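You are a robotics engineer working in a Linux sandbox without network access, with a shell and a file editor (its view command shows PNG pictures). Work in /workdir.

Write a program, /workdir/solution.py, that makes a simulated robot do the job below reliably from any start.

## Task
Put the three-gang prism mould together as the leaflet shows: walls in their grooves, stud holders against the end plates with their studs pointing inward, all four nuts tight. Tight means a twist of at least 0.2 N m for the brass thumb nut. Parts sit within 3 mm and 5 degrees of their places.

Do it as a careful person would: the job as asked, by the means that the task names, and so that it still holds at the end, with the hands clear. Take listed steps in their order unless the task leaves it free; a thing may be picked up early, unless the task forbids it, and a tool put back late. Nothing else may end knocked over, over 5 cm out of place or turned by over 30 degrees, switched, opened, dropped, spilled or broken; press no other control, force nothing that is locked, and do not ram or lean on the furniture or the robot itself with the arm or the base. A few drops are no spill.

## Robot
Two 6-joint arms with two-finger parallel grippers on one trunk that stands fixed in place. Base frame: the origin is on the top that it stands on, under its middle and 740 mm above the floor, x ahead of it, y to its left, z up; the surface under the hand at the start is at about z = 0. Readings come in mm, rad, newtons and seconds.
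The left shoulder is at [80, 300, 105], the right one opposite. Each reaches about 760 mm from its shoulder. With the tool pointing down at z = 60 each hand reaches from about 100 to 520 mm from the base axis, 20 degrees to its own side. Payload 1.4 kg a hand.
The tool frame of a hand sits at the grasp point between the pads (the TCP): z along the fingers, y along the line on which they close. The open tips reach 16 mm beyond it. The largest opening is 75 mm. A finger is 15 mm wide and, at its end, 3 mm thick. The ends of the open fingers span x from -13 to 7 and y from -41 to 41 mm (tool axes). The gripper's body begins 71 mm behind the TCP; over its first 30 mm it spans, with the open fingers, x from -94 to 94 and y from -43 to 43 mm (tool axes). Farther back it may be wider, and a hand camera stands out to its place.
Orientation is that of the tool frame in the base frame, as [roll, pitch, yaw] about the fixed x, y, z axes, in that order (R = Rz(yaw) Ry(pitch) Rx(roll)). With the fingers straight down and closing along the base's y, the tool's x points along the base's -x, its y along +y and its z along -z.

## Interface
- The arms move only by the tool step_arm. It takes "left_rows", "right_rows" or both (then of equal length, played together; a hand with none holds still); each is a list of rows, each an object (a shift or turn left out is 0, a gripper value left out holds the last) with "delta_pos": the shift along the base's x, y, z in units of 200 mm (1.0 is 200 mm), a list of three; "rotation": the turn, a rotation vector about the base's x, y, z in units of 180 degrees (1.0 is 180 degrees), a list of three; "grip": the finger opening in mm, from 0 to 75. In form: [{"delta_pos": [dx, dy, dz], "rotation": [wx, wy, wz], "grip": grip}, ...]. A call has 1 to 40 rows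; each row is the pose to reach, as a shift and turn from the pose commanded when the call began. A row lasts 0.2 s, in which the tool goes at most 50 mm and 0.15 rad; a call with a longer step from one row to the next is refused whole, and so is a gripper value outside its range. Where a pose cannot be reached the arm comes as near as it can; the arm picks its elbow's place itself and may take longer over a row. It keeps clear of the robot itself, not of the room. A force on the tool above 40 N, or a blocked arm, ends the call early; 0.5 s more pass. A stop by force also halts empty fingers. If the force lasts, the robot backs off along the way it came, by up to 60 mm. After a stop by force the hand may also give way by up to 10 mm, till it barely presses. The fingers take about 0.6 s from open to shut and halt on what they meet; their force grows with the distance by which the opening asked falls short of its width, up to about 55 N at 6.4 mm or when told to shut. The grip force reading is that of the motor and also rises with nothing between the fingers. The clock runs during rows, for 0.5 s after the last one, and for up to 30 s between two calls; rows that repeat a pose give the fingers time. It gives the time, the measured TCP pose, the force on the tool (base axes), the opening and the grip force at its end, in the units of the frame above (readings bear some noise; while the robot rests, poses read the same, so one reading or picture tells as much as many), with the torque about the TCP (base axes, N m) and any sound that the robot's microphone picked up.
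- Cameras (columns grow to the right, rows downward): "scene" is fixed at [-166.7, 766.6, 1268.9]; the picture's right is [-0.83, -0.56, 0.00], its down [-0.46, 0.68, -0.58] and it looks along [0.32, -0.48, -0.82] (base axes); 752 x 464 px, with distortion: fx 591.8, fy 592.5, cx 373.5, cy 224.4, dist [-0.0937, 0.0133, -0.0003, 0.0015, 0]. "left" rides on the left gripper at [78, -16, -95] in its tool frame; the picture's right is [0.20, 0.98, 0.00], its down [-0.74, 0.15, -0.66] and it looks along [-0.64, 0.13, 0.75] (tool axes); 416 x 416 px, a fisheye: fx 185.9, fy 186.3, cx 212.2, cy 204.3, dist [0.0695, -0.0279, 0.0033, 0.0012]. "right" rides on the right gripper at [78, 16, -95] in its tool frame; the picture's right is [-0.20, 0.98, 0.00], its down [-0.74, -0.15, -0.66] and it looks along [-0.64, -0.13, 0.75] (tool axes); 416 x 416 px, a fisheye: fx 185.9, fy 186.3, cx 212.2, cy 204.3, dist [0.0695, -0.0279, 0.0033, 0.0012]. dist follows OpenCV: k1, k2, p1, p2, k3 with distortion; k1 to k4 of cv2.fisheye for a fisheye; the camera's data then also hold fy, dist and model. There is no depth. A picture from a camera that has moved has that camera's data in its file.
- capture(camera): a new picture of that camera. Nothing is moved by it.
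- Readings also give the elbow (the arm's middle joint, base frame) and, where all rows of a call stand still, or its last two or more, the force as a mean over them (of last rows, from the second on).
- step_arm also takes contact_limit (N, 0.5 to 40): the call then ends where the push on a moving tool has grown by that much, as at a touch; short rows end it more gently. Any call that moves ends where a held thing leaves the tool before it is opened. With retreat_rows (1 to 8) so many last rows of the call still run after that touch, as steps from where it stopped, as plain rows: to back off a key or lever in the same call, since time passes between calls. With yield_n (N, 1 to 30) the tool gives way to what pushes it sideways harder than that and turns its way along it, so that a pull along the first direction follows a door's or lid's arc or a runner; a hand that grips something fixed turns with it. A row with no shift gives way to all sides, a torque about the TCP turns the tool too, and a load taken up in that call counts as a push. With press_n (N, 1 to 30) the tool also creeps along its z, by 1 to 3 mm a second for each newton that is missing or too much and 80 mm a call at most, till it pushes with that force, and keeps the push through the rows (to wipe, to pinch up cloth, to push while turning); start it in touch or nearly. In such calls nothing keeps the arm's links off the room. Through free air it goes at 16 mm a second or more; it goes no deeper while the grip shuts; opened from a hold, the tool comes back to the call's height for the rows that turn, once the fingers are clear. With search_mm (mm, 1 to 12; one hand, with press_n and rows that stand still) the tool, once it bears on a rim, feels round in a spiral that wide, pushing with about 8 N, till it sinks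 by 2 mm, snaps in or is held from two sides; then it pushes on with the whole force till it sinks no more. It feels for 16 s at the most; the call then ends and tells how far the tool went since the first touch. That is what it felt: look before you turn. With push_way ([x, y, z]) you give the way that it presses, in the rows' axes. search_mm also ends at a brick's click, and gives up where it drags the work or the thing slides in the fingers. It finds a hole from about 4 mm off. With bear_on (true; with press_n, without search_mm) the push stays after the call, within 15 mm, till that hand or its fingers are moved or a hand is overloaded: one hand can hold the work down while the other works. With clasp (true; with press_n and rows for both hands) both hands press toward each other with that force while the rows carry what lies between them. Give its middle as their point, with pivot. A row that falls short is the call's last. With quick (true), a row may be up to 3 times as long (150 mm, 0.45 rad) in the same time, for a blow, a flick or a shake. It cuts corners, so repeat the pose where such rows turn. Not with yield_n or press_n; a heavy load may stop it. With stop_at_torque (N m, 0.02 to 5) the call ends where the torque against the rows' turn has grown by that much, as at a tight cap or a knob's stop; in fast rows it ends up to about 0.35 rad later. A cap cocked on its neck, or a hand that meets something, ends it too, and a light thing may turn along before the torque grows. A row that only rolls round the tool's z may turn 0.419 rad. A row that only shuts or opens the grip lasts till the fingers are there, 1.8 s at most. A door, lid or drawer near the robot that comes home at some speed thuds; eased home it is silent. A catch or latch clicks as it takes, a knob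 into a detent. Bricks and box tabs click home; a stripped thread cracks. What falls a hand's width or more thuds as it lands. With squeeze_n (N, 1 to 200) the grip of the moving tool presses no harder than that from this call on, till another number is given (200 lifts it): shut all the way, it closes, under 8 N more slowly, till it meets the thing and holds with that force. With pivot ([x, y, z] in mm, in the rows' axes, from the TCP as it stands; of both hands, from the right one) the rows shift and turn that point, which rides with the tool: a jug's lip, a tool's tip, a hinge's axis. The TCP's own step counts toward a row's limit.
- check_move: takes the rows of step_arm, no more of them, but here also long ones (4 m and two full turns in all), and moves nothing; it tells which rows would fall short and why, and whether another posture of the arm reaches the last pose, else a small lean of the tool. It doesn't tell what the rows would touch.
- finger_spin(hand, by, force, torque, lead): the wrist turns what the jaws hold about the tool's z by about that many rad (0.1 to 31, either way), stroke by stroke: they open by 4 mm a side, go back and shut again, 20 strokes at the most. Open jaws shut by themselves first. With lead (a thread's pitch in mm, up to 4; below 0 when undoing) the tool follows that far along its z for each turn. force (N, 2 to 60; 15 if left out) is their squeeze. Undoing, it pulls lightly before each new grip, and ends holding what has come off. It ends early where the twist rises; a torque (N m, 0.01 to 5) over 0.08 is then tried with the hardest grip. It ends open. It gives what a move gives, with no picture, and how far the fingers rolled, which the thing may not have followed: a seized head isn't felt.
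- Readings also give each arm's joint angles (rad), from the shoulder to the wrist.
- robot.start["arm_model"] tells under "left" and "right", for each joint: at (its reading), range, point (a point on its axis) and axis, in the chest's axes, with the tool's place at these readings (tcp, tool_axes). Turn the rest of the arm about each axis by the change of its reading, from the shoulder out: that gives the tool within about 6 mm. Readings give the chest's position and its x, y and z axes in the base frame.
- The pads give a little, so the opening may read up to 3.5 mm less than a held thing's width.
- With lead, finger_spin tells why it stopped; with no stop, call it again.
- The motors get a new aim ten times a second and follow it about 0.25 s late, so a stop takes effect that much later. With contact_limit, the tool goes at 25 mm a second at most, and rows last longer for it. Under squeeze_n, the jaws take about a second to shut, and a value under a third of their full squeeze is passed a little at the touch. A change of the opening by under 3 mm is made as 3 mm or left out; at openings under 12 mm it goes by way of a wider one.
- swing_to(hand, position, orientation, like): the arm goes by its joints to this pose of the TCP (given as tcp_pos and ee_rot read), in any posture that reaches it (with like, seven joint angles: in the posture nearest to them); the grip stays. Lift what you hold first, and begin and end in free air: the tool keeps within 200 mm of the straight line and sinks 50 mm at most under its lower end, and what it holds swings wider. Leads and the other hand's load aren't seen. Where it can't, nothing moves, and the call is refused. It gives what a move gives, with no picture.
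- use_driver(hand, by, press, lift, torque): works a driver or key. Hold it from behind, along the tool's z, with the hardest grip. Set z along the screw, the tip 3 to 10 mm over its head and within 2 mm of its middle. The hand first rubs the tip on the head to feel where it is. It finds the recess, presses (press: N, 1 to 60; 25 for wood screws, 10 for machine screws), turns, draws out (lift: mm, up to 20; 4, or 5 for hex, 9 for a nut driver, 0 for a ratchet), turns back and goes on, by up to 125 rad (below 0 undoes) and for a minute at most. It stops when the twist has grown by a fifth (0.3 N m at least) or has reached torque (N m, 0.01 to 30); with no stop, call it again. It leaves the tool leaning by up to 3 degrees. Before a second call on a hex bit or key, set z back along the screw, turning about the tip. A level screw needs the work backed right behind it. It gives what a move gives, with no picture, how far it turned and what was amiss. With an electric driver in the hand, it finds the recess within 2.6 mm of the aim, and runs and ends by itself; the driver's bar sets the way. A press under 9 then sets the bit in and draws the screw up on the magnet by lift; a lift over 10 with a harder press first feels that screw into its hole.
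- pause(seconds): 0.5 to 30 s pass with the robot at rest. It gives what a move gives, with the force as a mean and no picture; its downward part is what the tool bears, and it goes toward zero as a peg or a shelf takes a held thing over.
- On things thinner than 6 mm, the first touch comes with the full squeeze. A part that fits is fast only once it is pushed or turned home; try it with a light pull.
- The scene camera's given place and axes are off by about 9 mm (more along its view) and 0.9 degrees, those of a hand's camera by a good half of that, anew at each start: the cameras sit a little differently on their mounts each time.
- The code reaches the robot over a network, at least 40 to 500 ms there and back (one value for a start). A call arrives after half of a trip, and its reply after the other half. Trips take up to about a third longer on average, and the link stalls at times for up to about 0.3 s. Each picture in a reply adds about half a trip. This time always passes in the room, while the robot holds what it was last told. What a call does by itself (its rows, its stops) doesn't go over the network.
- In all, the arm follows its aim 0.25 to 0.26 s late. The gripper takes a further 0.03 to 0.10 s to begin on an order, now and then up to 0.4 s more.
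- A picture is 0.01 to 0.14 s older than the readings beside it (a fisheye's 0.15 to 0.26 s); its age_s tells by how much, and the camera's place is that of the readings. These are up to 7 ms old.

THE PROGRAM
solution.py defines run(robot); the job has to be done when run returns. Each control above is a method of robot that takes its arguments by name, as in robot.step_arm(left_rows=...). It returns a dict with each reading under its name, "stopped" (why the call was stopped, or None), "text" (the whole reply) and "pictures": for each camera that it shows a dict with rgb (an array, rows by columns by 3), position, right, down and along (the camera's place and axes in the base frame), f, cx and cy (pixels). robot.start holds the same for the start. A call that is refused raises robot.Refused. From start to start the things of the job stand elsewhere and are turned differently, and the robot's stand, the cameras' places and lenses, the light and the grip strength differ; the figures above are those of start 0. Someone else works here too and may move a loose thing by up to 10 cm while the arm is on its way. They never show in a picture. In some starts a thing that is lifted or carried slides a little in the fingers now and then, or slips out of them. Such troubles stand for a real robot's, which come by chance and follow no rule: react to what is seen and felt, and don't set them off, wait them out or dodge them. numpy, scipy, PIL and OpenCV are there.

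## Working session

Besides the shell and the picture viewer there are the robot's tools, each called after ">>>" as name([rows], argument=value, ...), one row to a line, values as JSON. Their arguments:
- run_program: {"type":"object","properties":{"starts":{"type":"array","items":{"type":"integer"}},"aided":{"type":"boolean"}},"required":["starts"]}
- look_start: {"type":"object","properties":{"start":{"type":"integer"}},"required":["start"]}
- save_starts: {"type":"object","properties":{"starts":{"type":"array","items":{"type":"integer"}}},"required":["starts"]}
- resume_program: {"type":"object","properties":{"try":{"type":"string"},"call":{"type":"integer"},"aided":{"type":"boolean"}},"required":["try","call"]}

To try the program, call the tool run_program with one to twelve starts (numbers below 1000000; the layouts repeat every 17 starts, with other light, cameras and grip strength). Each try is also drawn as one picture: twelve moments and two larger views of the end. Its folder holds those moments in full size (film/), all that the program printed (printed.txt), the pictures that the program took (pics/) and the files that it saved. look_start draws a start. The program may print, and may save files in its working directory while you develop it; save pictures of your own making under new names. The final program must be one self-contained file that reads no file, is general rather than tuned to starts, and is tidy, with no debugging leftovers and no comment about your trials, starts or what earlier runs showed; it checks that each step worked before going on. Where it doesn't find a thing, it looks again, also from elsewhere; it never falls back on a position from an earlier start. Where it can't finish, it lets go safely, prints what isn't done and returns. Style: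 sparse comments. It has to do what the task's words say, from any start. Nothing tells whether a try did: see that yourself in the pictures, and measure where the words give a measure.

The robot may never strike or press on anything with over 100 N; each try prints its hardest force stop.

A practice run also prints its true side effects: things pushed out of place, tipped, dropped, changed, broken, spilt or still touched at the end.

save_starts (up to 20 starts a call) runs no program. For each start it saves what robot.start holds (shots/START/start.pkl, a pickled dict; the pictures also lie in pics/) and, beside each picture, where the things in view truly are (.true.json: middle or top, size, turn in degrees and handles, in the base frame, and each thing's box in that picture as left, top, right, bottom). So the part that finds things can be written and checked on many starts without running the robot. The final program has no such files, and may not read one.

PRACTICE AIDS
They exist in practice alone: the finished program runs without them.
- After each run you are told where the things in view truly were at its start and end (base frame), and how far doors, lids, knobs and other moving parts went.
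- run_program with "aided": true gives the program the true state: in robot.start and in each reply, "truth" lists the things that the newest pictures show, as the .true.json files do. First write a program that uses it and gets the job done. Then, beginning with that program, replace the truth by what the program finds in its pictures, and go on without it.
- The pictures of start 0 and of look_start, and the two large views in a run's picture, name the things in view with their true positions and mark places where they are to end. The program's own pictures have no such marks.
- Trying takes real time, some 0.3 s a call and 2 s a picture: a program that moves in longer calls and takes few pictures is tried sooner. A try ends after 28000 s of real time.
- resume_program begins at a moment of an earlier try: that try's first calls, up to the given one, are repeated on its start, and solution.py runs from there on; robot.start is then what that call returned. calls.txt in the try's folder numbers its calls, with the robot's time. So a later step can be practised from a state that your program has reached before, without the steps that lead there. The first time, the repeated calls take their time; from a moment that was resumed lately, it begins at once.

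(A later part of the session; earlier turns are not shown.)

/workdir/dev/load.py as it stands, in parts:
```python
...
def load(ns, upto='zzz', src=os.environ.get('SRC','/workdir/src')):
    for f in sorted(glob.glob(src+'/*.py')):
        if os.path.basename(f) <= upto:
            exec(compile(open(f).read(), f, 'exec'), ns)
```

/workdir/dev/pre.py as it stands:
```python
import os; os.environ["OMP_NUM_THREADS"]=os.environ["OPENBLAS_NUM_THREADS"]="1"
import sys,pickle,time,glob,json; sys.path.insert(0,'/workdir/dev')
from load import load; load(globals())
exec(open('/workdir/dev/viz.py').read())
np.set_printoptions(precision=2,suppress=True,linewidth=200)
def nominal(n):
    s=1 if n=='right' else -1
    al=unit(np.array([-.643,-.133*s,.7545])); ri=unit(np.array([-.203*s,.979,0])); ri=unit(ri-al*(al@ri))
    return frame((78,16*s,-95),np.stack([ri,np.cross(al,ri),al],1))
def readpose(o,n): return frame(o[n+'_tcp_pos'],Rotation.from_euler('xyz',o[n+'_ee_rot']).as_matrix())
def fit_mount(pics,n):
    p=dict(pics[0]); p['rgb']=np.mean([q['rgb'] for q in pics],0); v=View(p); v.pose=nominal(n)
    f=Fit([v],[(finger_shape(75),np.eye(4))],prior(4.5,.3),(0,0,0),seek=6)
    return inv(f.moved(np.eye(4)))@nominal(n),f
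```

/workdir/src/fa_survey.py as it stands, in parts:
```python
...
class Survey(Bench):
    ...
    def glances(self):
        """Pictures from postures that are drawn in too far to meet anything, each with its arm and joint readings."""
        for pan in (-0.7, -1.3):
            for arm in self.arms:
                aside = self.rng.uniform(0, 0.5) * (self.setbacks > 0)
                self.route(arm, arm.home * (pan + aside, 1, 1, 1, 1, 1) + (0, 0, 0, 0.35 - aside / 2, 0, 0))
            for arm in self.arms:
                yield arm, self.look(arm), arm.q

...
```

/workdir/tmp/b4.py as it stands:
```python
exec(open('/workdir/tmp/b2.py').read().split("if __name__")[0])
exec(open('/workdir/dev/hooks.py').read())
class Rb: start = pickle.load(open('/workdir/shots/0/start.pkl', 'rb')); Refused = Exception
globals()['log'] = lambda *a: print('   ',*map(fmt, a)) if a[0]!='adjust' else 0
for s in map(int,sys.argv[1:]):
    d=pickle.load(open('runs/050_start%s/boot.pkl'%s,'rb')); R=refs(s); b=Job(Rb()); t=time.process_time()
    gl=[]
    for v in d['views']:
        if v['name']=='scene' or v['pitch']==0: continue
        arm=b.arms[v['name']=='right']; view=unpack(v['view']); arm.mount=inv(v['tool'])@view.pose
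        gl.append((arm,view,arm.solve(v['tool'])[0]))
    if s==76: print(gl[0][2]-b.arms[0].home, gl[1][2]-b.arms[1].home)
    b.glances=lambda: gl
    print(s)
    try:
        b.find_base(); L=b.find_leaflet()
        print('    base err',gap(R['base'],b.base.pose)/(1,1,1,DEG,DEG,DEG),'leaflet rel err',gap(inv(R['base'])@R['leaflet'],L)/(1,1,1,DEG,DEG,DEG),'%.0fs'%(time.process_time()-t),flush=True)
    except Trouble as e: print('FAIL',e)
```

```bash
cd /workdir; sed -i "/dev\/hooks.py/d" tmp/b4.py; sed -i 's/+ (0, 0, 0, 0.35 - aside \/ 2, 0, 0))/- (0, 0, 0, 0.35 - aside \/ 2, 0, 0))/' src/fa_survey.py; grep -n "0.35 - aside" src/fa_survey.py; cat tmp/b2.py; cat solution.py | tail -50; (python3 tmp/b4.py 76 64 77 120 73 74 > tmp/b4a.txt 2>&1 &  python3 tmp/b4.py 66 82 68 54 81 60 > tmp/b4b.txt 2>&1; wait); cat tmp/b4a.txt tmp/b4b.txt
```

```text
46:                self.route(arm, arm.home * (pan + aside, 1, 1, 1, 1, 1) - (0, 0, 0, 0.35 - aside / 2, 0, 0))
exec(open('/workdir/dev/phys.py').read())
rng=np.random.default_rng(0)
def refs(s):
    for d in sorted(glob.glob('runs/0*_start*'))[::-1]:
        if int(d.split('start')[1])%17==s%17:
            cs=glob.glob(d+'/ckpt/*.pkl')
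            if cs:
                st=pickle.load(open(min(cs,key=lambda c:int(os.path.basename(c)[:-4])),'rb'))
                return {p['kind']:p['pose'] for p in st['parts'] if p['kind'] in('base','leaflet')}
def spot(view,tool,kind):
    out=[]
    for _, T in Hunt(view, kind, lambda _: -30, rng).run(view.open, 1, (35, 0.04, 0.04), 5000)[:5]:
        fit = Fit([view], [(SHAPES[kind], T)], prior(12, 2.5), T[:3, 3], seek=5)
        out.append((fit.merit * min(fit.seen / 60, 1), fit.moved(T), fit.support))
    return sorted(out,key=lambda e:-e[0])
if __name__=='__main__':
  for s in map(int,sys.argv[1:]):
    d=pickle.load(open('runs/050_start%s/boot.pkl'%s,'rb')); R=refs(s)
    for kind in ('leaflet','base'):
        line='%3d %-7s'%(s,kind); t=time.process_time()
        for v in d['views']:
            if v['name']=='scene': continue
            out=spot(unpack(v['view']),v['tool'],kind)
            err=lambda T: np.linalg.norm((T-R[kind])[:2,3])
            good=[o for o in out if err(o[1])<70]; bad=[o for o in out if err(o[1])>=70]
            line+=' | %.2f/%.2f %3.0f %4.0f'%(good[0][0] if good else 0,bad[0][0] if bad else 0,err(good[0][1]) if good else 0,(good[0][1]-R[kind])[2,3] if good else 0)
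        print(line,'%.0fs'%(time.process_time()-t),flush=True)
exec(open('/workdir/dev/phys.py').read())
def run(robot):
    remember(robot); b = Job(Spy(robot))
    def go():
        b.fold_up()
        out=[]
        for pan,pitch,scene in ((1,0,1),(-0.7,0,1),(-0.7,0.35,0),(-1.3,0.35,0),(0.2,0,1)):
            for arm in b.arms:
                q=arm.home*(pan,1,1,1,1,1); q[3]+=pitch*np.sign(arm.chain.jacobian(q)[0,3])
                b.route(arm,q)
            if scene: out.append(dict(pan=pan,pitch=pitch,name='scene',view=pack(b.look())))
            if pan<0:
                for arm in b.arms: out.append(dict(pan=pan,pitch=pitch,name=arm.name,view=pack(b.look(arm)),tool=arm.pose()))
        pickle.dump(dict(views=out,truth=robot.start.get('truth')),open('boot.pkl','wb'))
    guarded(b, go)
[ 1.18  0.01  0.   -0.35 -0.   -0.  ] [ 1.19 -0.01 -0.   -0.35  0.01  0.  ]
76
    base [(0.74, 371.0, 82.0, -95), (0.84, 389.0, 85.0, 86), (0.71, 371.0, 80.0, -95), (0.82, 388.0, 83.0, 86)]
    leaflet [(0.89, 592.0, 153.0, 136.0), (0.89, 592.0, 153.0, 136.0), (0.89, 592.0, 154.0, 136.0), (0.87, 594.0, 154.0, 135.0), (0.4, 718.0, 186.0, 135.0), (0.3, 680.0, 180.0, 133.0), (0.3, 581.0, 14.0, 137.0), (0.28, 595.0, 315.0, 134.0), (0.24, 755.0, 36.0, 137.0), (0.23, 699.0, 152.0, 132.0), (0.21, 553.0, 64.0, 132.0)]
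    base err [ 5.94 -1.44  0.    0.    0.   -0.33] leaflet rel err [-2.17  4.85  1.29 -0.87 -0.28  0.04] 9s
64
    base [(0.8, 354.0, -16.0, -87), (0.71, 348.0, -29.0, -87), (0.76, 353.0, -15.0, -88), (0.77, 352.0, -24.0, -86)]
    leaflet [(0.92, 599.0, 32.0, 136.0), (0.9, 600.0, 32.0, 135.0), (0.89, 602.0, 32.0, 134.0), (0.88, 600.0, 32.0, 136.0), (0.34, 716.0, -96.0, 142.0), (0.32, 672.0, 108.0, 131.0), (0.32, 589.0, -110.0, 136.0), (0.3, 479.0, 23.0, 126.0), (0.27, 536.0, 196.0, 134.0), (0.27, 547.0, -59.0, 129.0)]
    base err [3.42 2.65 0.   0.   0.   0.53] leaflet rel err [ 0.5   1.79  0.64  0.4  -0.08  0.32] 10s
77
    base [(0.75, 310.0, -46.0, 98), (0.79, 322.0, -37.0, -78), (0.83, 315.0, -45.0, -82), (0.8, 323.0, -34.0, -78)]
    leaflet [(0.88, 553.0, 19.0, 136.0), (0.87, 554.0, 19.0, 136.0), (0.86, 555.0, 19.0, 135.0), (0.82, 557.0, 19.0, 137.0), (0.51, 578.0, 157.0, 136.0), (0.51, 575.0, 155.0, 138.0), (0.48, 545.0, -122.0, 136.0), (0.35, 485.0, 13.0, 129.0), (0.33, 476.0, 14.0, 127.0)]
    base err [ 4.83 -3.18  0.    0.    0.   -0.96] leaflet rel err [-46.84  13.3    0.81   0.56  -0.35   0.25] 9s
120
    base [(0.83, 410.0, 131.0, -141), (0.87, 404.0, 138.0, -141)]
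    leaflet [(0.85, 507.0, -62.0, 137.0), (0.42, 757.0, 7.0, 131.0), (0.41, 653.0, -66.0, 132.0), (0.33, 513.0, -95.0, 135.0), (0.22, 628.0, -131.0, 130.0), (0.19, 592.0, -162.0, 131.0), (0.18, 412.0, -93.0, 129.0)]
    base err [ 1.31 -2.85  0.    0.    0.   -1.18] leaflet rel err [ 0.32  0.55  2.7  -0.33  0.19 -0.49] 8s
73
    base [(0.83, 365.0, -34.0, 92), (0.81, 365.0, -37.0, 90), (0.77, 361.0, -37.0, 91), (0.82, 361.0, -36.0, -90)]
    leaflet [(0.88, 590.0, 2.0, 136.0), (0.86, 590.0, 2.0, 136.0), (0.85, 590.0, 2.0, 136.0), (0.85, 592.0, 2.0, 135.0), (0.48, 558.0, -3.0, 141.0), (0.48, 603.0, 141.0, 133.0), (0.46, 585.0, -140.0, 135.0), (0.45, 619.0, 157.0, 126.0), (0.39, 581.0, 117.0, 135.0), (0.35, 518.0, -7.0, 129.0)]
    base err [ 6.2  -1.64  0.    0.    0.   -0.63] leaflet rel err [-0.92  2.14  0.52  0.12 -0.28 -0.36] 10s
74
    base [(0.75, 397.0, -104.0, 89), (0.74, 383.0, -101.0, -92), (0.78, 386.0, -95.0, -90), (0.75, 385.0, -100.0, -92)]
    leaflet [(0.91, 590.0, -161.0, 134.0), (0.9, 590.0, -161.0, 134.0), (0.82, 593.0, -162.0, 132.0), (0.54, 584.0, -159.0, 136.0), (0.4, 580.0, -21.0, 136.0), (0.35, 467.0, 4.0, 125.0), (0.29, 783.0, -209.0, 141.0), (0.28, 581.0, -43.0, 131.0), (0.21, 507.0, -126.0, 128.0)]
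    base err [5.77 1.48 0.   0.   0.   0.55] leaflet rel err [-0.68  0.78 -1.39 -0.02  0.02  0.06] 9s
66
    base [(0.79, 347.0, -43.0, -97), (0.8, 353.0, -40.0, -97), (0.81, 344.0, -52.0, -98), (0.8, 345.0, -29.0, 84)]
    leaflet [(0.91, 592.0, -115.0, 135.0), (0.91, 592.0, -115.0, 135.0), (0.9, 595.0, -117.0, 134.0), (0.89, 594.0, -116.0, 134.0), (0.5, 589.0, -257.0, 135.0), (0.39, 497.0, 13.0, 130.0), (0.32, 560.0, -40.0, 127.0), (0.3, 646.0, 9.0, 133.0), (0.28, 598.0, -95.0, 132.0), (0.23, 469.0, -65.0, 122.0)]
    base err [ 4.14 -2.07  0.    0.    0.   -0.92] leaflet rel err [-3.05 10.12 10.01 -0.27  1.37 -1.27] 9s
82
    base [(0.74, 356.0, -84.0, -87), (0.68, 336.0, -88.0, -90), (0.76, 354.0, -79.0, 93), (0.71, 334.0, -82.0, -89)]
    leaflet [(0.86, 564.0, -138.0, 134.0), (0.85, 565.0, -138.0, 134.0), (0.84, 565.0, -138.0, 134.0), (0.82, 567.0, -139.0, 133.0), (0.27, 568.0, -6.0, 132.0), (0.25, 524.0, -111.0, 131.0), (0.24, 541.0, 9.0, 133.0)]
    base err [3.82 2.44 0.   0.   0.   0.22] leaflet rel err [ 0.43 14.05 16.   -0.21  0.83 -0.62] 10s
68
    base [(0.68, 383.0, -35.0, 85), (0.72, 384.0, -34.0, 84), (0.66, 377.0, -38.0, -95), (0.69, 384.0, -33.0, -96)]
    leaflet [(0.86, 585.0, -68.0, 134.0), (0.86, 585.0, -68.0, 134.0), (0.86, 585.0, -68.0, 134.0), (0.83, 588.0, -69.0, 132.0), (0.43, 583.0, -209.0, 135.0), (0.41, 729.0, -88.0, 131.0), (0.31, 532.0, 204.0, 131.0), (0.27, 564.0, -64.0, 130.0), (0.23, 591.0, 87.0, 131.0), (0.22, 610.0, 168.0, 129.0), (0.19, 583.0, -155.0, 134.0)]
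    base err [-0.14 -0.29  0.    0.    0.    0.2 ] leaflet rel err [-3.51  2.97 -0.97 -0.39 -0.15 -0.28] 10s
54
    base [(0.81, 401.0, -65.0, -82), (0.57, 395.0, -93.0, -83), (0.63, 402.0, -63.0, -82)]
    leaflet [(0.91, 620.0, -63.0, 136.0), (0.9, 623.0, -63.0, 135.0), (0.86, 626.0, -65.0, 133.0), (0.4, 633.0, -220.0, 127.0), (0.39, 619.0, 75.0, 138.0), (0.36, 642.0, -225.0, 122.0), (0.29, 520.0, 103.0, 131.0), (0.29, 562.0, -61.0, 130.0)]
    base err [ 1.82 -1.59  0.    0.    0.   -0.  ] leaflet rel err [ 2.1   4.11  0.83  0.14 -0.57  0.6 ] 9s
81
    base [(0.78, 355.0, -15.0, -87), (0.76, 348.0, -27.0, 93), (0.79, 354.0, -16.0, -88), (0.79, 354.0, -27.0, 93)]
    leaflet [(0.93, 598.0, 32.0, 136.0), (0.93, 598.0, 32.0, 136.0), (0.92, 599.0, 32.0, 136.0), (0.89, 599.0, 32.0, 136.0), (0.47, 569.0, 26.0, 139.0), (0.29, 571.0, 148.0, 135.0), (0.28, 502.0, 51.0, 127.0), (0.28, 537.0, 193.0, 134.0)]
    base err [3.09 2.75 0.   0.   0.   0.56] leaflet rel err [ 0.35  1.91  0.73  0.45 -0.07  0.21] 9s
60
    base [(0.71, 318.0, -42.0, 99), (0.72, 320.0, -36.0, -78), (0.74, 315.0, -45.0, 99), (0.69, 324.0, -34.0, 102)]
    leaflet [(0.83, 554.0, 20.0, 135.0), (0.82, 552.0, 20.0, 136.0), (0.82, 553.0, 20.0, 136.0), (0.65, 568.0, 20.0, 130.0), (0.45, 567.0, 157.0, 135.0), (0.29, 492.0, 22.0, 129.0)]
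    base err [ 3.99 -3.57  0.    0.    0.   -0.74] leaflet rel err [-47.01  11.62   0.04   0.72  -0.14  -0.56] 9s
```

```bash
cd /workdir; cat src/f_bench.py
```

```text
# ---------------------------------------------------------------- the bench: what stands where, and how to get about

class Part:
    def __init__(self, kind, pose):
        self.kind, self.pose, self.shape = kind, pose, SHAPES[kind]
        self.seat, self.handled, self.fast = None, False, False


POSTS = np.array([*MAST] + [box for y in (-300, 300) for box in (
    [(20, y - 45, 0), (110, y + 45, 150)], [(22, y - 102, 0), (98, y + 102, 20)])], float)
PARTITION = np.array([[(-900, 85, 0), (900, 300, 900)]], float)
ARM_SLACK = prior((2, 2, 1.5), 0.6)


def slab(height):
    return np.array([[(-200, -900, 0), (1000, 900, height)]], float), np.eye(4)


class Bench:
    def __init__(self, robot):
        self.robot = robot
        self.arms = [Arm(robot, "left"), Arm(robot, "right")]
        self.parts = []
        self.base = self.leaflet = self.top = None
        self.sightings, self.views = [], []
        self.fixtures = [(POSTS, np.eye(4))]
        self.unseen = [slab(50)]
        self.hints, self.ghosts = [], []
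        self.upset, self.setbacks = False, 0
        self.rng = np.random.default_rng(0)

    def obstacles(self, *skip):
        return self.fixtures + self.unseen + [(p.shape.boxes, p.pose) for p in self.parts if p not in skip]

    def scenery(self, *skip):
        return [(p.shape, p.pose) for p in self.parts if p not in skip]

    def mould(self):
        return [self.base] + [p for p in self.parts if p.seat is not None]

    def look(self, arm=None):
        """A picture from a hand's camera or the scene's, with a mask of what the robot leaves open."""
        view = arm.look() if arm else View(self.robot.capture(camera="scene")["pictures"]["scene"])
        view.open = view.clear.copy()
        for other in self.arms:
            if other.part:
                other.part.pose = other.pose() @ other.held
            centres, radii = other.body()
            count = 16 if other is arm else None
            blot(view, view.open, centres[:count], radii[:count])
        return view

    def balls(self, arm):
        balls = hand_balls(arm.name, arm.opening)
        if arm.part:
            held = part_balls(arm.part.kind, 0)
            balls = np.vstack([balls, np.c_[apply(arm.held, held[:, :3]), held[:, 3]]])
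        return balls

    def raised(self, arm, q, height):
        """A posture with the tool straight above where it is, or else with the arm lifted from the shoulder."""
        T = arm.pose(q)
        rise = max(0.0, height - T[2, 3])
        up, room = arm.solve(shifted(T, Z * rise))
        return up if room > 0.05 else q + np.eye(6)[1] * rise / arm.chain.jacobian(q)[2, 1]

    def travel(self, arm, goal, speed=200.0):
        """Takes the hand to these joint readings on a way that keeps clear of everything."""
        for other in self.arms:
            if other is not arm and not other.parked:
                self.park(other)
        self.route(arm, goal, speed)

    def ways(self, arm, start, goal):
        """Lists of postures that lead to the goal: the plainest first, and then random detours."""
        yield [start, goal]
        for pull, height in ((0, 100), (0, 130), (0, 170), (0.5, 130), (1, 130)):
            ups = [self.raised(arm, q, height) for q in (start, goal)]
            pulled = [q + pull * (arm.home - q) * (0, 1, 1, 1, 0, 0) for q in ups]
            yield [start, ups[0]] + (pulled if pull else []) + [ups[1], goal]
        ups = np.array([self.raised(arm, q, 100) for q in (start, goal)])
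        vias = ups + self.rng.random((400, 2, 1)) * (ups[::-1] - ups) / 2 + self.rng.normal(0, 0.25, (400, 2, 6))
        vias = vias[((arm.solve(arm.pose(vias))[1] > 0.1) & (arm.pose(vias)[..., 2, 3] > 110)).all(1)]
        for first, second in vias[:40]:
            yield [start, ups[0], first, second, ups[1], goal]

    def route(self, arm, goal, speed=200.0):
        start, balls, obstacles = arm.q, self.balls(arm), self.obstacles(arm.part) + arm.keep_out
        room = lambda q: np.minimum(room_for(balls, arm.pose(q), obstacles), arm.elbow_room(q) + 18)
        ends = room(np.array([start, goal]))
        best = (-np.inf, None)
        for number, way in enumerate(self.ways(arm, start, goal)):
            path = np.vstack([np.linspace(a, b, 2 + int(np.abs(b - a).max() / 0.04)) for a, b in zip(way, way[1:])])
            poses = arm.pose(path)
            away = [np.linalg.norm(apply(poses, balls[::9, :3]) - apply(poses[i], balls[::9, :3]), axis=-1).max(-1) for i in (0, -1)]
            need = np.minimum(18, np.minimum(*[end - 1.5 + 0.15 * d for end, d in zip(ends, away)]))
            best = max(best, ((room(path) - need).min(), way), key=lambda entry: entry[0])
            if best[0] > (0 if number < 5 else -4):
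                break
        log("route", arm.name, len(best[1]), best[0], number)  # dbg
        if best[0] < -8:
            raise Blocked("there is no free way for the %s hand" % arm.name)
        arm.parked = False
        way = [q for q, before in zip(best[1][1:], best[1]) if np.abs(q - before).max() > 1e-3]
        for q in way:
            lead = arm.drag(q) * np.sign(q - arm.q) * (np.abs(q - arm.q) > 0.002)
            arm.glide(arm.aim_for(q) + lead, speed, rest=int(q is way[-1]))

    def park(self, arm):
        self.route(arm, arm.home)
        arm.parked = True

    def viewpoints(self, arm, target, distances, count, margin=29):
        """Random postures, clear of everything, in which the hand's camera has the target well in view."""
        rng, foot = self.rng, arm.chain.point[0]
        heading = np.arctan2(*(target - foot)[1::-1])
        R = (axis_turns(Z, heading) @ axis_turns(Y, rng.uniform(-0.75, 0.2, count)) @ axis_turns(X, rng.normal(0, 0.2, count))
             @ axis_turns(Z, rng.uniform(-1.8, 1.8, count)) @ DOWN)
        ray = unit(np.c_[rng.normal(0, 0.15, count), rng.uniform(-0.75, -0.2, count), np.ones(count)])
        sight = apply(arm.mount, ray * rng.uniform(*distances, (count, 1)))
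        tools = np.tile(np.eye(4), (count, 1, 1))
        tools[:, :3, :3], tools[:, :3, 3] = R, target - (R @ sight[..., None])[..., 0]
        q, room = arm.solve(tools)
        good = np.flatnonzero(room > 0.12)
        if len(good):
            room = room_for(self.balls(arm), tools[good], self.obstacles(arm.part) + arm.keep_out)
            good = good[(room >= margin) & (arm.elbow_room(q[good]) > 15)]
        return q[good], tools[good]

    def in_view(self, arm, tools, points):
        """Which points the hand's camera would show from each of these poses of the tool."""
        eyes = tools @ arm.mount
        return arm.view.shows(arm.view.project((points - eyes[:, None, :3, 3]) @ eyes[:, :3, :3]), arm.view.clear)

    def visit(self, arm, postures):
        """Goes to the first of these postures that has a free way to it, and gives its number."""
        for i, posture in enumerate(postures[:6]):
            try:
                self.travel(arm, posture)
                return i
            except Blocked:
                continue

    def overlook(self, arm, points, distances):
        """A picture from high over the middle of these points that shows them, or None."""
        middle = points.mean(0)
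        postures, tools = self.viewpoints(arm, middle, distances, 2500)
        aside = np.linalg.norm(((tools @ arm.mount)[:, :3, 3] - middle)[:, :2], axis=1)
        if self.visit(arm, postures[np.argsort(aside / 500 - self.in_view(arm, tools, points).mean(1))]) is not None:
            return self.look(arm)

    # ------------------------------------------------------------ calibration

    def find_mount(self, arm):
        """Where the camera sits on the hand, from the outline of the open fingers."""
        nominal = camera_mount(arm.name)
        view = View(self.robot.capture(camera=arm.name)["pictures"][arm.name])
        view.pose = nominal
        spread = joined(prior(3.5, 0.3), np.r_[6 * nominal[:3, 2], 0, 0, 0][:, None])
        for widen in (1, 2):
            fit = Fit([view], [(finger_shape(arm.width), np.eye(4))], spread * np.repeat((widen, 1), 3)[:, None], (0, 0, 0), seek=8)
            log("mount", arm.name, fit.nudge[:3], fit.support)  # dbg
            if fit.support > 0.85:
                arm.mount, arm.view = inv(fit.moved(np.eye(4))) @ nominal, view
                mask_hand(view, arm.mount, arm.width)
                return True
        return False

    def sight_base(self, arm, spread):
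        view, tool = self.look(arm), arm.pose()
        fit = Fit([view], [(self.base.shape, self.base.pose)], spread, tool[:3, 3], self.scenery(self.base), seek=5)
        show("calib", view, fit)  # dbg
        if fit.support > 0.7 and fit.seen > 50:
            noise = 3 * np.linalg.inv(fit.info + np.linalg.inv(4 * spread @ spread.T))
            self.note_base(arm, arm.q, view, inv(fit.moved(self.base.pose)) @ tool, noise)

    def note_base(self, arm, q, view, tool, noise):
        """Adds a sighting: joint readings, and the tool's pose in the base plate's frame that the view shows for them."""
        slack = arm.chain.jacobian(q) * (0.0015, 0.0015, 0.002, 0.004, 0.004, 0.004)
        noise = noise + slack @ slack.T + prior(0.3, 0.1) ** 2
        self.sightings.append((arm, q, tool, np.linalg.inv(np.linalg.cholesky(noise))))
        self.views.append(view)
        self.adjust()

    def adjust(self):
        """The arms' errors and the base plate's place that best explain all sightings of the plate."""
        spread = np.r_[ERROR_SPREAD, ERROR_SPREAD, 30, 30, 0.1]
        mean = np.r_[ERROR_MEAN, ERROR_MEAN, self.base.pose[:2, 3], yaw_of(self.base.pose)]
        state = np.r_[self.arms[0].error, self.arms[1].error, mean[26:]]
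        for _ in range(3):
            rows, misses = [np.diag(1 / spread)], [(mean - state) / spread]
            for arm, q, tool, whiten in self.sightings:
                T = self.base.pose @ tool
                miss = whiten @ gap(arm.pose(q), T)
                slope = np.zeros((6, 29))
                first = 13 * self.arms.index(arm)
                slope[:, first:first + 13] = arm.error_slope(q)
                slope[:, 26:] = -about(np.eye(6)[:, [0, 1, 5]], self.base.pose[:3, 3], T[:3, 3])
                trust = 1 / np.sqrt(1 + miss @ miss / 30) if len(self.sightings) > 3 else 1
                rows.append(trust * whiten @ slope)
                misses.append(trust * miss)
            state = state + np.linalg.lstsq(np.vstack(rows) * spread, np.concatenate(misses), rcond=None)[0] * spread
            self.arms[0].error, self.arms[1].error = state[:13], state[13:26]
            self.base.pose = flat_pose(state[26], state[27], 0, state[28])
        for view, (arm, _, tool, _) in zip(self.views, self.sightings):
            view.pose = self.base.pose @ tool @ arm.mount
        log("adjust", np.array([np.linalg.norm(m) for m in misses[1:]]).round(1))  # dbg

    def calibrate(self, arm, wanted=8):
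        """Looks at the base plate from postures that tell most about the arm's errors."""
        known, before = np.eye(13), len(self.sightings)
        for _ in range(2 * wanted):
            done = len(self.sightings) - before
            if done >= wanted:
                break
            postures, tools = self.viewpoints(arm, self.base.pose[:3, 3], (190, 300) if done else (260, 340), 600)
            shown = self.in_view(arm, tools, apply(self.base.pose, self.base.shape.samples[::9, 0] * (1.15, 1.15, 1))).mean(1)
            postures = postures[np.argsort(-shown)[:max(3, len(shown) * (done + 1) // (done + 4))]]
            postures = self.rng.permutation(postures)[:60]
            slopes = np.array([np.linalg.solve(prior(1, 0.3), arm.error_slope(q)) * ERROR_SPREAD for q in postures])
            order = np.argsort([0.3 * np.abs(q - arm.q).max() - np.linalg.slogdet(known + s.T @ s)[1] for q, s in zip(postures, slopes)])
            taken = self.visit(arm, postures[order])
            if taken is not None:
                known += slopes[order[taken]].T @ slopes[order[taken]]
                self.sight_base(arm, prior(14, 2.5) if done < 2 else prior(6, 1.8) if done < 4 else prior(3, 1))
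        log("error", arm.name, arm.error[:10] * 1000, arm.error[10:], self.base.pose[:2, 3], yaw_of(self.base.pose) / DEG)  # dbg
        if len(self.sightings) - before < wanted / 2:
            raise Trouble("the %s hand's camera does not make out the base plate" % arm.name)
```

```bash
cd /workdir; python3 - <<'E'
import pickle
for s in (77,60,66,82,76,120):
    d=pickle.load(open('runs/050_start%s/boot.pkl'%s,'rb'))
    print(s,[t for t in d['truth'] if 'leaf' in str(t.get('name')) or 'base' in str(t.get('name')) or 'card' in str(t.get('name'))])
E
cat dev/full.sh; cat dev/phys.py; cat dev/hooks.py; grep -n "leaflet" src/*.py | grep -v "^src/fa_"
```

```text
77 [{'name': 'studded base plate', 'centre': [328.0, -38.0, 34.0], 'size': [250.0, 200.0, 68.0], 'yaw': -79.0, 'tilt': 0, 'foot_top_z': [0.0, 68.0]}]
60 [{'name': 'studded base plate', 'centre': [328.0, -38.0, 34.0], 'size': [250.0, 200.0, 68.0], 'yaw': -79.0, 'tilt': 0, 'foot_top_z': [0.0, 68.0]}]
66 [{'name': 'studded base plate', 'centre': [356.0, -41.0, 34.0], 'size': [250.0, 200.0, 68.0], 'yaw': -96.0, 'tilt': 0, 'foot_top_z': [0.0, 68.0]}]
82 [{'name': 'studded base plate', 'centre': [341.0, -90.0, 34.0], 'size': [250.0, 200.0, 68.0], 'yaw': -90.0, 'tilt': 0, 'foot_top_z': [0.0, 68.0]}]
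76 [{'name': 'studded base plate', 'centre': [383.0, 91.0, 34.0], 'size': [250.0, 200.0, 68.0], 'yaw': -93.0, 'tilt': 0, 'foot_top_z': [0.0, 68.0]}]
120 [{'name': 'studded base plate', 'centre': [401.0, 137.0, 34.0], 'size': [250.0, 200.0, 68.0], 'yaw': -139.0, 'tilt': 0, 'foot_top_z': [0.0, 68.0]}]
#!/bin/bash
cat > /workdir/solution.py <<EOF
exec(open('/workdir/dev/phys.py').read())
def run(robot):
    remember(robot); b = Job(Spy(robot))
    guarded(b, b.work)
EOF
exec(open('/workdir/dev/pre.py').read())
exec(open('/workdir/dev/hooks.py').read())
import traceback
def guarded(b, f):
    try: f()
    except Exception:
        log('CRASH', traceback.format_exc()); print(traceback.format_exc()[-400:]); checkpoint(b, True)
    log('END cpu', time.process_time(), 'real', time.time() - DEV['t0'])
# development hooks: logging, annotated pictures, checkpoints
import os, pickle, time, re
cv2.setNumThreads(1)
np.set_printoptions(precision=2, suppress=True, linewidth=200, legacy='1.25')
DEV = dict(calls=0, t=0.0, n=0, t0=time.time(), trace=[])
def fmt(a): return '%.2f' % a if isinstance(a, (float, np.floating)) else str(a)
def log(*a):
    if a[0] == 'TROUBLE':
        DEV['troubles'] = DEV.get('troubles', 0) + 1
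        if DEV['troubles'] > DEV.get('patience', 14): raise RuntimeError('too many troubles: %s' % a[1])
    with open('log.txt', 'a') as f: print('[%d %.0fs]' % (DEV['calls'], DEV['t']), *map(fmt, a), file=f)
def pack(view):
    d = {k: v for k, v in vars(view).items() if k not in ('image', 'fields', 'rgb', 'mask', 'clear', 'cache', 'open', 'colours', 'ridges', 'tints')}
    d['rgb'] = cv2.imencode('.png', view.rgb)[1]; d['mask'] = cv2.imencode('.png', view.mask)[1]; d['clear'] = cv2.imencode('.png', view.clear)[1]; d['open'] = cv2.imencode('.png', view.open)[1]; return d
def unpack(d):
    v = View.__new__(View); vars(v).update(d); v.rgb = cv2.imdecode(d['rgb'], 1); v.mask = cv2.imdecode(d['mask'], 0); v.clear = cv2.imdecode(d.get('clear', d['mask']), 0); v.hand = d.get('hand', []); v.open = cv2.imdecode(d.get('open', d['mask']), 0)
    return v
def show(tag, view, *fits, parts=(), **extra):
    os.makedirs('dbg', exist_ok=True); DEV['n'] += 1
    name = 'dbg/%04d_%s' % (DEV['calls'], tag.replace(' ', '_'))
    while os.path.exists(name + '.jpg'): name += '+'
    im = up(view.rgb, 2)
    for f in fits:
        for k, e in enumerate(f.edges):
            if e.view is view: draw_fit(im, f, 2, k)
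    draw_parts(im, view, list(parts), 2)
    label(im, name[4:] + ' ' + ' '.join('%.2f/%d' % (f.support, f.seen) for f in fits))
    cv2.imwrite(name + '.jpg', im, [cv2.IMWRITE_JPEG_QUALITY, 88])
    pickle.dump(dict(view=pack(view), fits=[dict(f.args, nudge=f.nudge) for f in fits], **extra), open(name + '.pkl', 'wb'))
_fit_init = Fit.__init__
def _init(self, views, parts, spread, pivot, others=(), **kw):
    _fit_init(self, views, parts, spread, pivot, others, **kw)
    name = lambda s: next((k for k, v in SHAPES.items() if v is s), None)
    self.args = dict(parts=[(name(s), T) for s, T in parts], spread=spread, pivot=pivot, others=[(name(s), T) for s, T in others], kw=kw)
Fit.__init__ = _init
class Spy:
    def __init__(s, robot): s._r = robot; s.start = robot.start; s.Refused = robot.Refused
    def __getattr__(s, k):
        f = getattr(s._r, k)
        def call(**kw):
            o = f(**kw); DEV['calls'] += 1; DEV['t'] = o.get('t', DEV['t'])
            if o.get('truth'): DEV['truth'] = o['truth']
            if o.get('stopped'): log('STOPPED', o['stopped'])
            extra = [l for l in o.get('text', '').split('\n') if l and not re.match(r'(t:|left_|right_|chest |left joints|right joints|truth|picture|\[image)', l)]
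            if extra and k != 'capture': log('TEXT', ' | '.join(extra)[:600])
            return o
        return call
def checkpoint(job, views=False):
    r = job.robot; job.robot = None
    for a in job.arms: a.robot = None
    import copy
    state = dict(calls=DEV['calls'], arms=[{k: v for k, v in vars(a).items() if k not in ('chain', 'part', 'reply', 'view')} for a in job.arms],
                 holds=[job.parts.index(a.part) if a.part else None for a in job.arms],
                 parts=[{k: v for k, v in vars(p).items() if k != 'shape'} for p in job.parts],
                 model=DEV['model'], views=[pack(v) for v in job.views] if views else [], rest={k: v for k, v in vars(job).items() if k not in ('robot', 'arms', 'parts', 'base', 'leaflet', 'sightings', 'views')})
    os.makedirs('ckpt', exist_ok=True); pickle.dump(state, open('ckpt/%d.pkl' % DEV['calls'], 'wb'))
    job.robot = r
    for a in job.arms: a.robot = r
    log('CHECKPOINT', DEV['calls'])
def restore(cls, robot, path):
    st = pickle.load(open(path, 'rb')); robot.start = dict(robot.start, **st['model']); DEV['model'] = st['model']
    job = cls(robot); DEV['calls'] = st['calls']; job.unseen = []; vars(job).update(st['rest']); job.views = [unpack(d) for d in st.get('views', [])]
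    for d in st['parts']:
        p = Part(d['kind'], d['pose']); vars(p).update(d); job.parts.append(p)
    job.base = [p for p in job.parts if p.kind == 'base'][0]; job.leaflet = [p for p in job.parts if p.kind == 'leaflet'][0]
    for a, d, h in zip(job.arms, st['arms'], st['holds']):
        vars(a).update(d); a.robot = robot; a.view = View(pickle.load(open('/workdir/shots/0/start.pkl', 'rb'))['pictures'][a.name]); mask_hand(a.view, a.mount, 75); a.part = None if h is None else job.parts[h]; a.fence[2:] = job.fixtures[1:]
    for p in job.parts:
        if hasattr(p, 'tight'): p.fast = p.tight or p.kind == 'holder' and p.seat is not None; del p.tight
    return job
def remember(robot): DEV['model'] = {k: v for k, v in robot.start.items() if k not in ('pictures', 'truth', 'text')}
def truth_world(job, things):
    for k, T, t in truth_parts(things):
        if k == 'base' and T[1, 0] < 0: T = T @ frame(turn=Z * np.pi)
        job.parts.append(Part(k, T))
    job.base = [p for p in job.parts if p.kind == 'base'][0]
    job.parts.append(Part('leaflet', job.base.pose @ frame((0, -125, 0), Z * np.pi) @ frame(turn=X * 60 * DEG) @ frame((0, 150, 0))))

def resume(cls, robot, run, call):
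    b = restore(cls, Spy(robot), '/workdir/runs/%s/ckpt/%d.pkl' % (run, call))
    for a in b.arms: a.note(robot.start)
    return b
def refit(path, k=0, **kw):
    d = pickle.load(open(path, 'rb')); v = unpack(d['view']); f = d['fits'][k]; S = lambda l: [(SHAPES[n], T) for n, T in l]
    return v, Fit([v], S(f['parts']), f['spread'], f['pivot'], S(f['others']), **dict(f['kw'], **kw)), d
def offline(cls, run, call):
    class R: start = pickle.load(open('/workdir/shots/0/start.pkl', 'rb')); Refused = Exception
    globals()['log'] = lambda *a: print(*map(fmt, a))
    return restore(cls, R(), '/workdir/runs/%s/ckpt/%d.pkl' % (run, call))
src/b_shapes.py:137:    leaflet = Shape(10.0)
src/b_shapes.py:138:    leaflet.block(210, 150, -3, 0)
src/b_shapes.py:139:    leaflet.box((-210, -150, -90), (210, 150, 0))
src/b_shapes.py:140:    leaflet.box((-210, -90, -175), (210, 30, 0))
src/b_shapes.py:141:    return dict(base=base, end=end, wall=wall, holder=holder, bar=bar, nut=nut, rack=rack, leaflet=leaflet)
src/cc_hunt.py:5:COLOURS = dict(base="steel", end="steel", wall="steel", holder="brass", nut="brass", bar="blue", rack="wood", leaflet="white")
src/cc_hunt.py:8:RESTS = dict(base=(0,), rack=(0,), leaflet=(60,), end=(0, 90, -90), wall=(0, 90), bar=(0, 90), holder=(0, 90, -48), nut=(0, 90))
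src/cc_hunt.py:115:        if self.kind == "leaflet":
src/cc_hunt.py:117:        ahead, aside = (220, 330) if self.kind == "base" else (420, 400) if self.kind == "leaflet" else (600, 800)
src/f_bench.py:26:        self.base = self.leaflet = self.top = None
```

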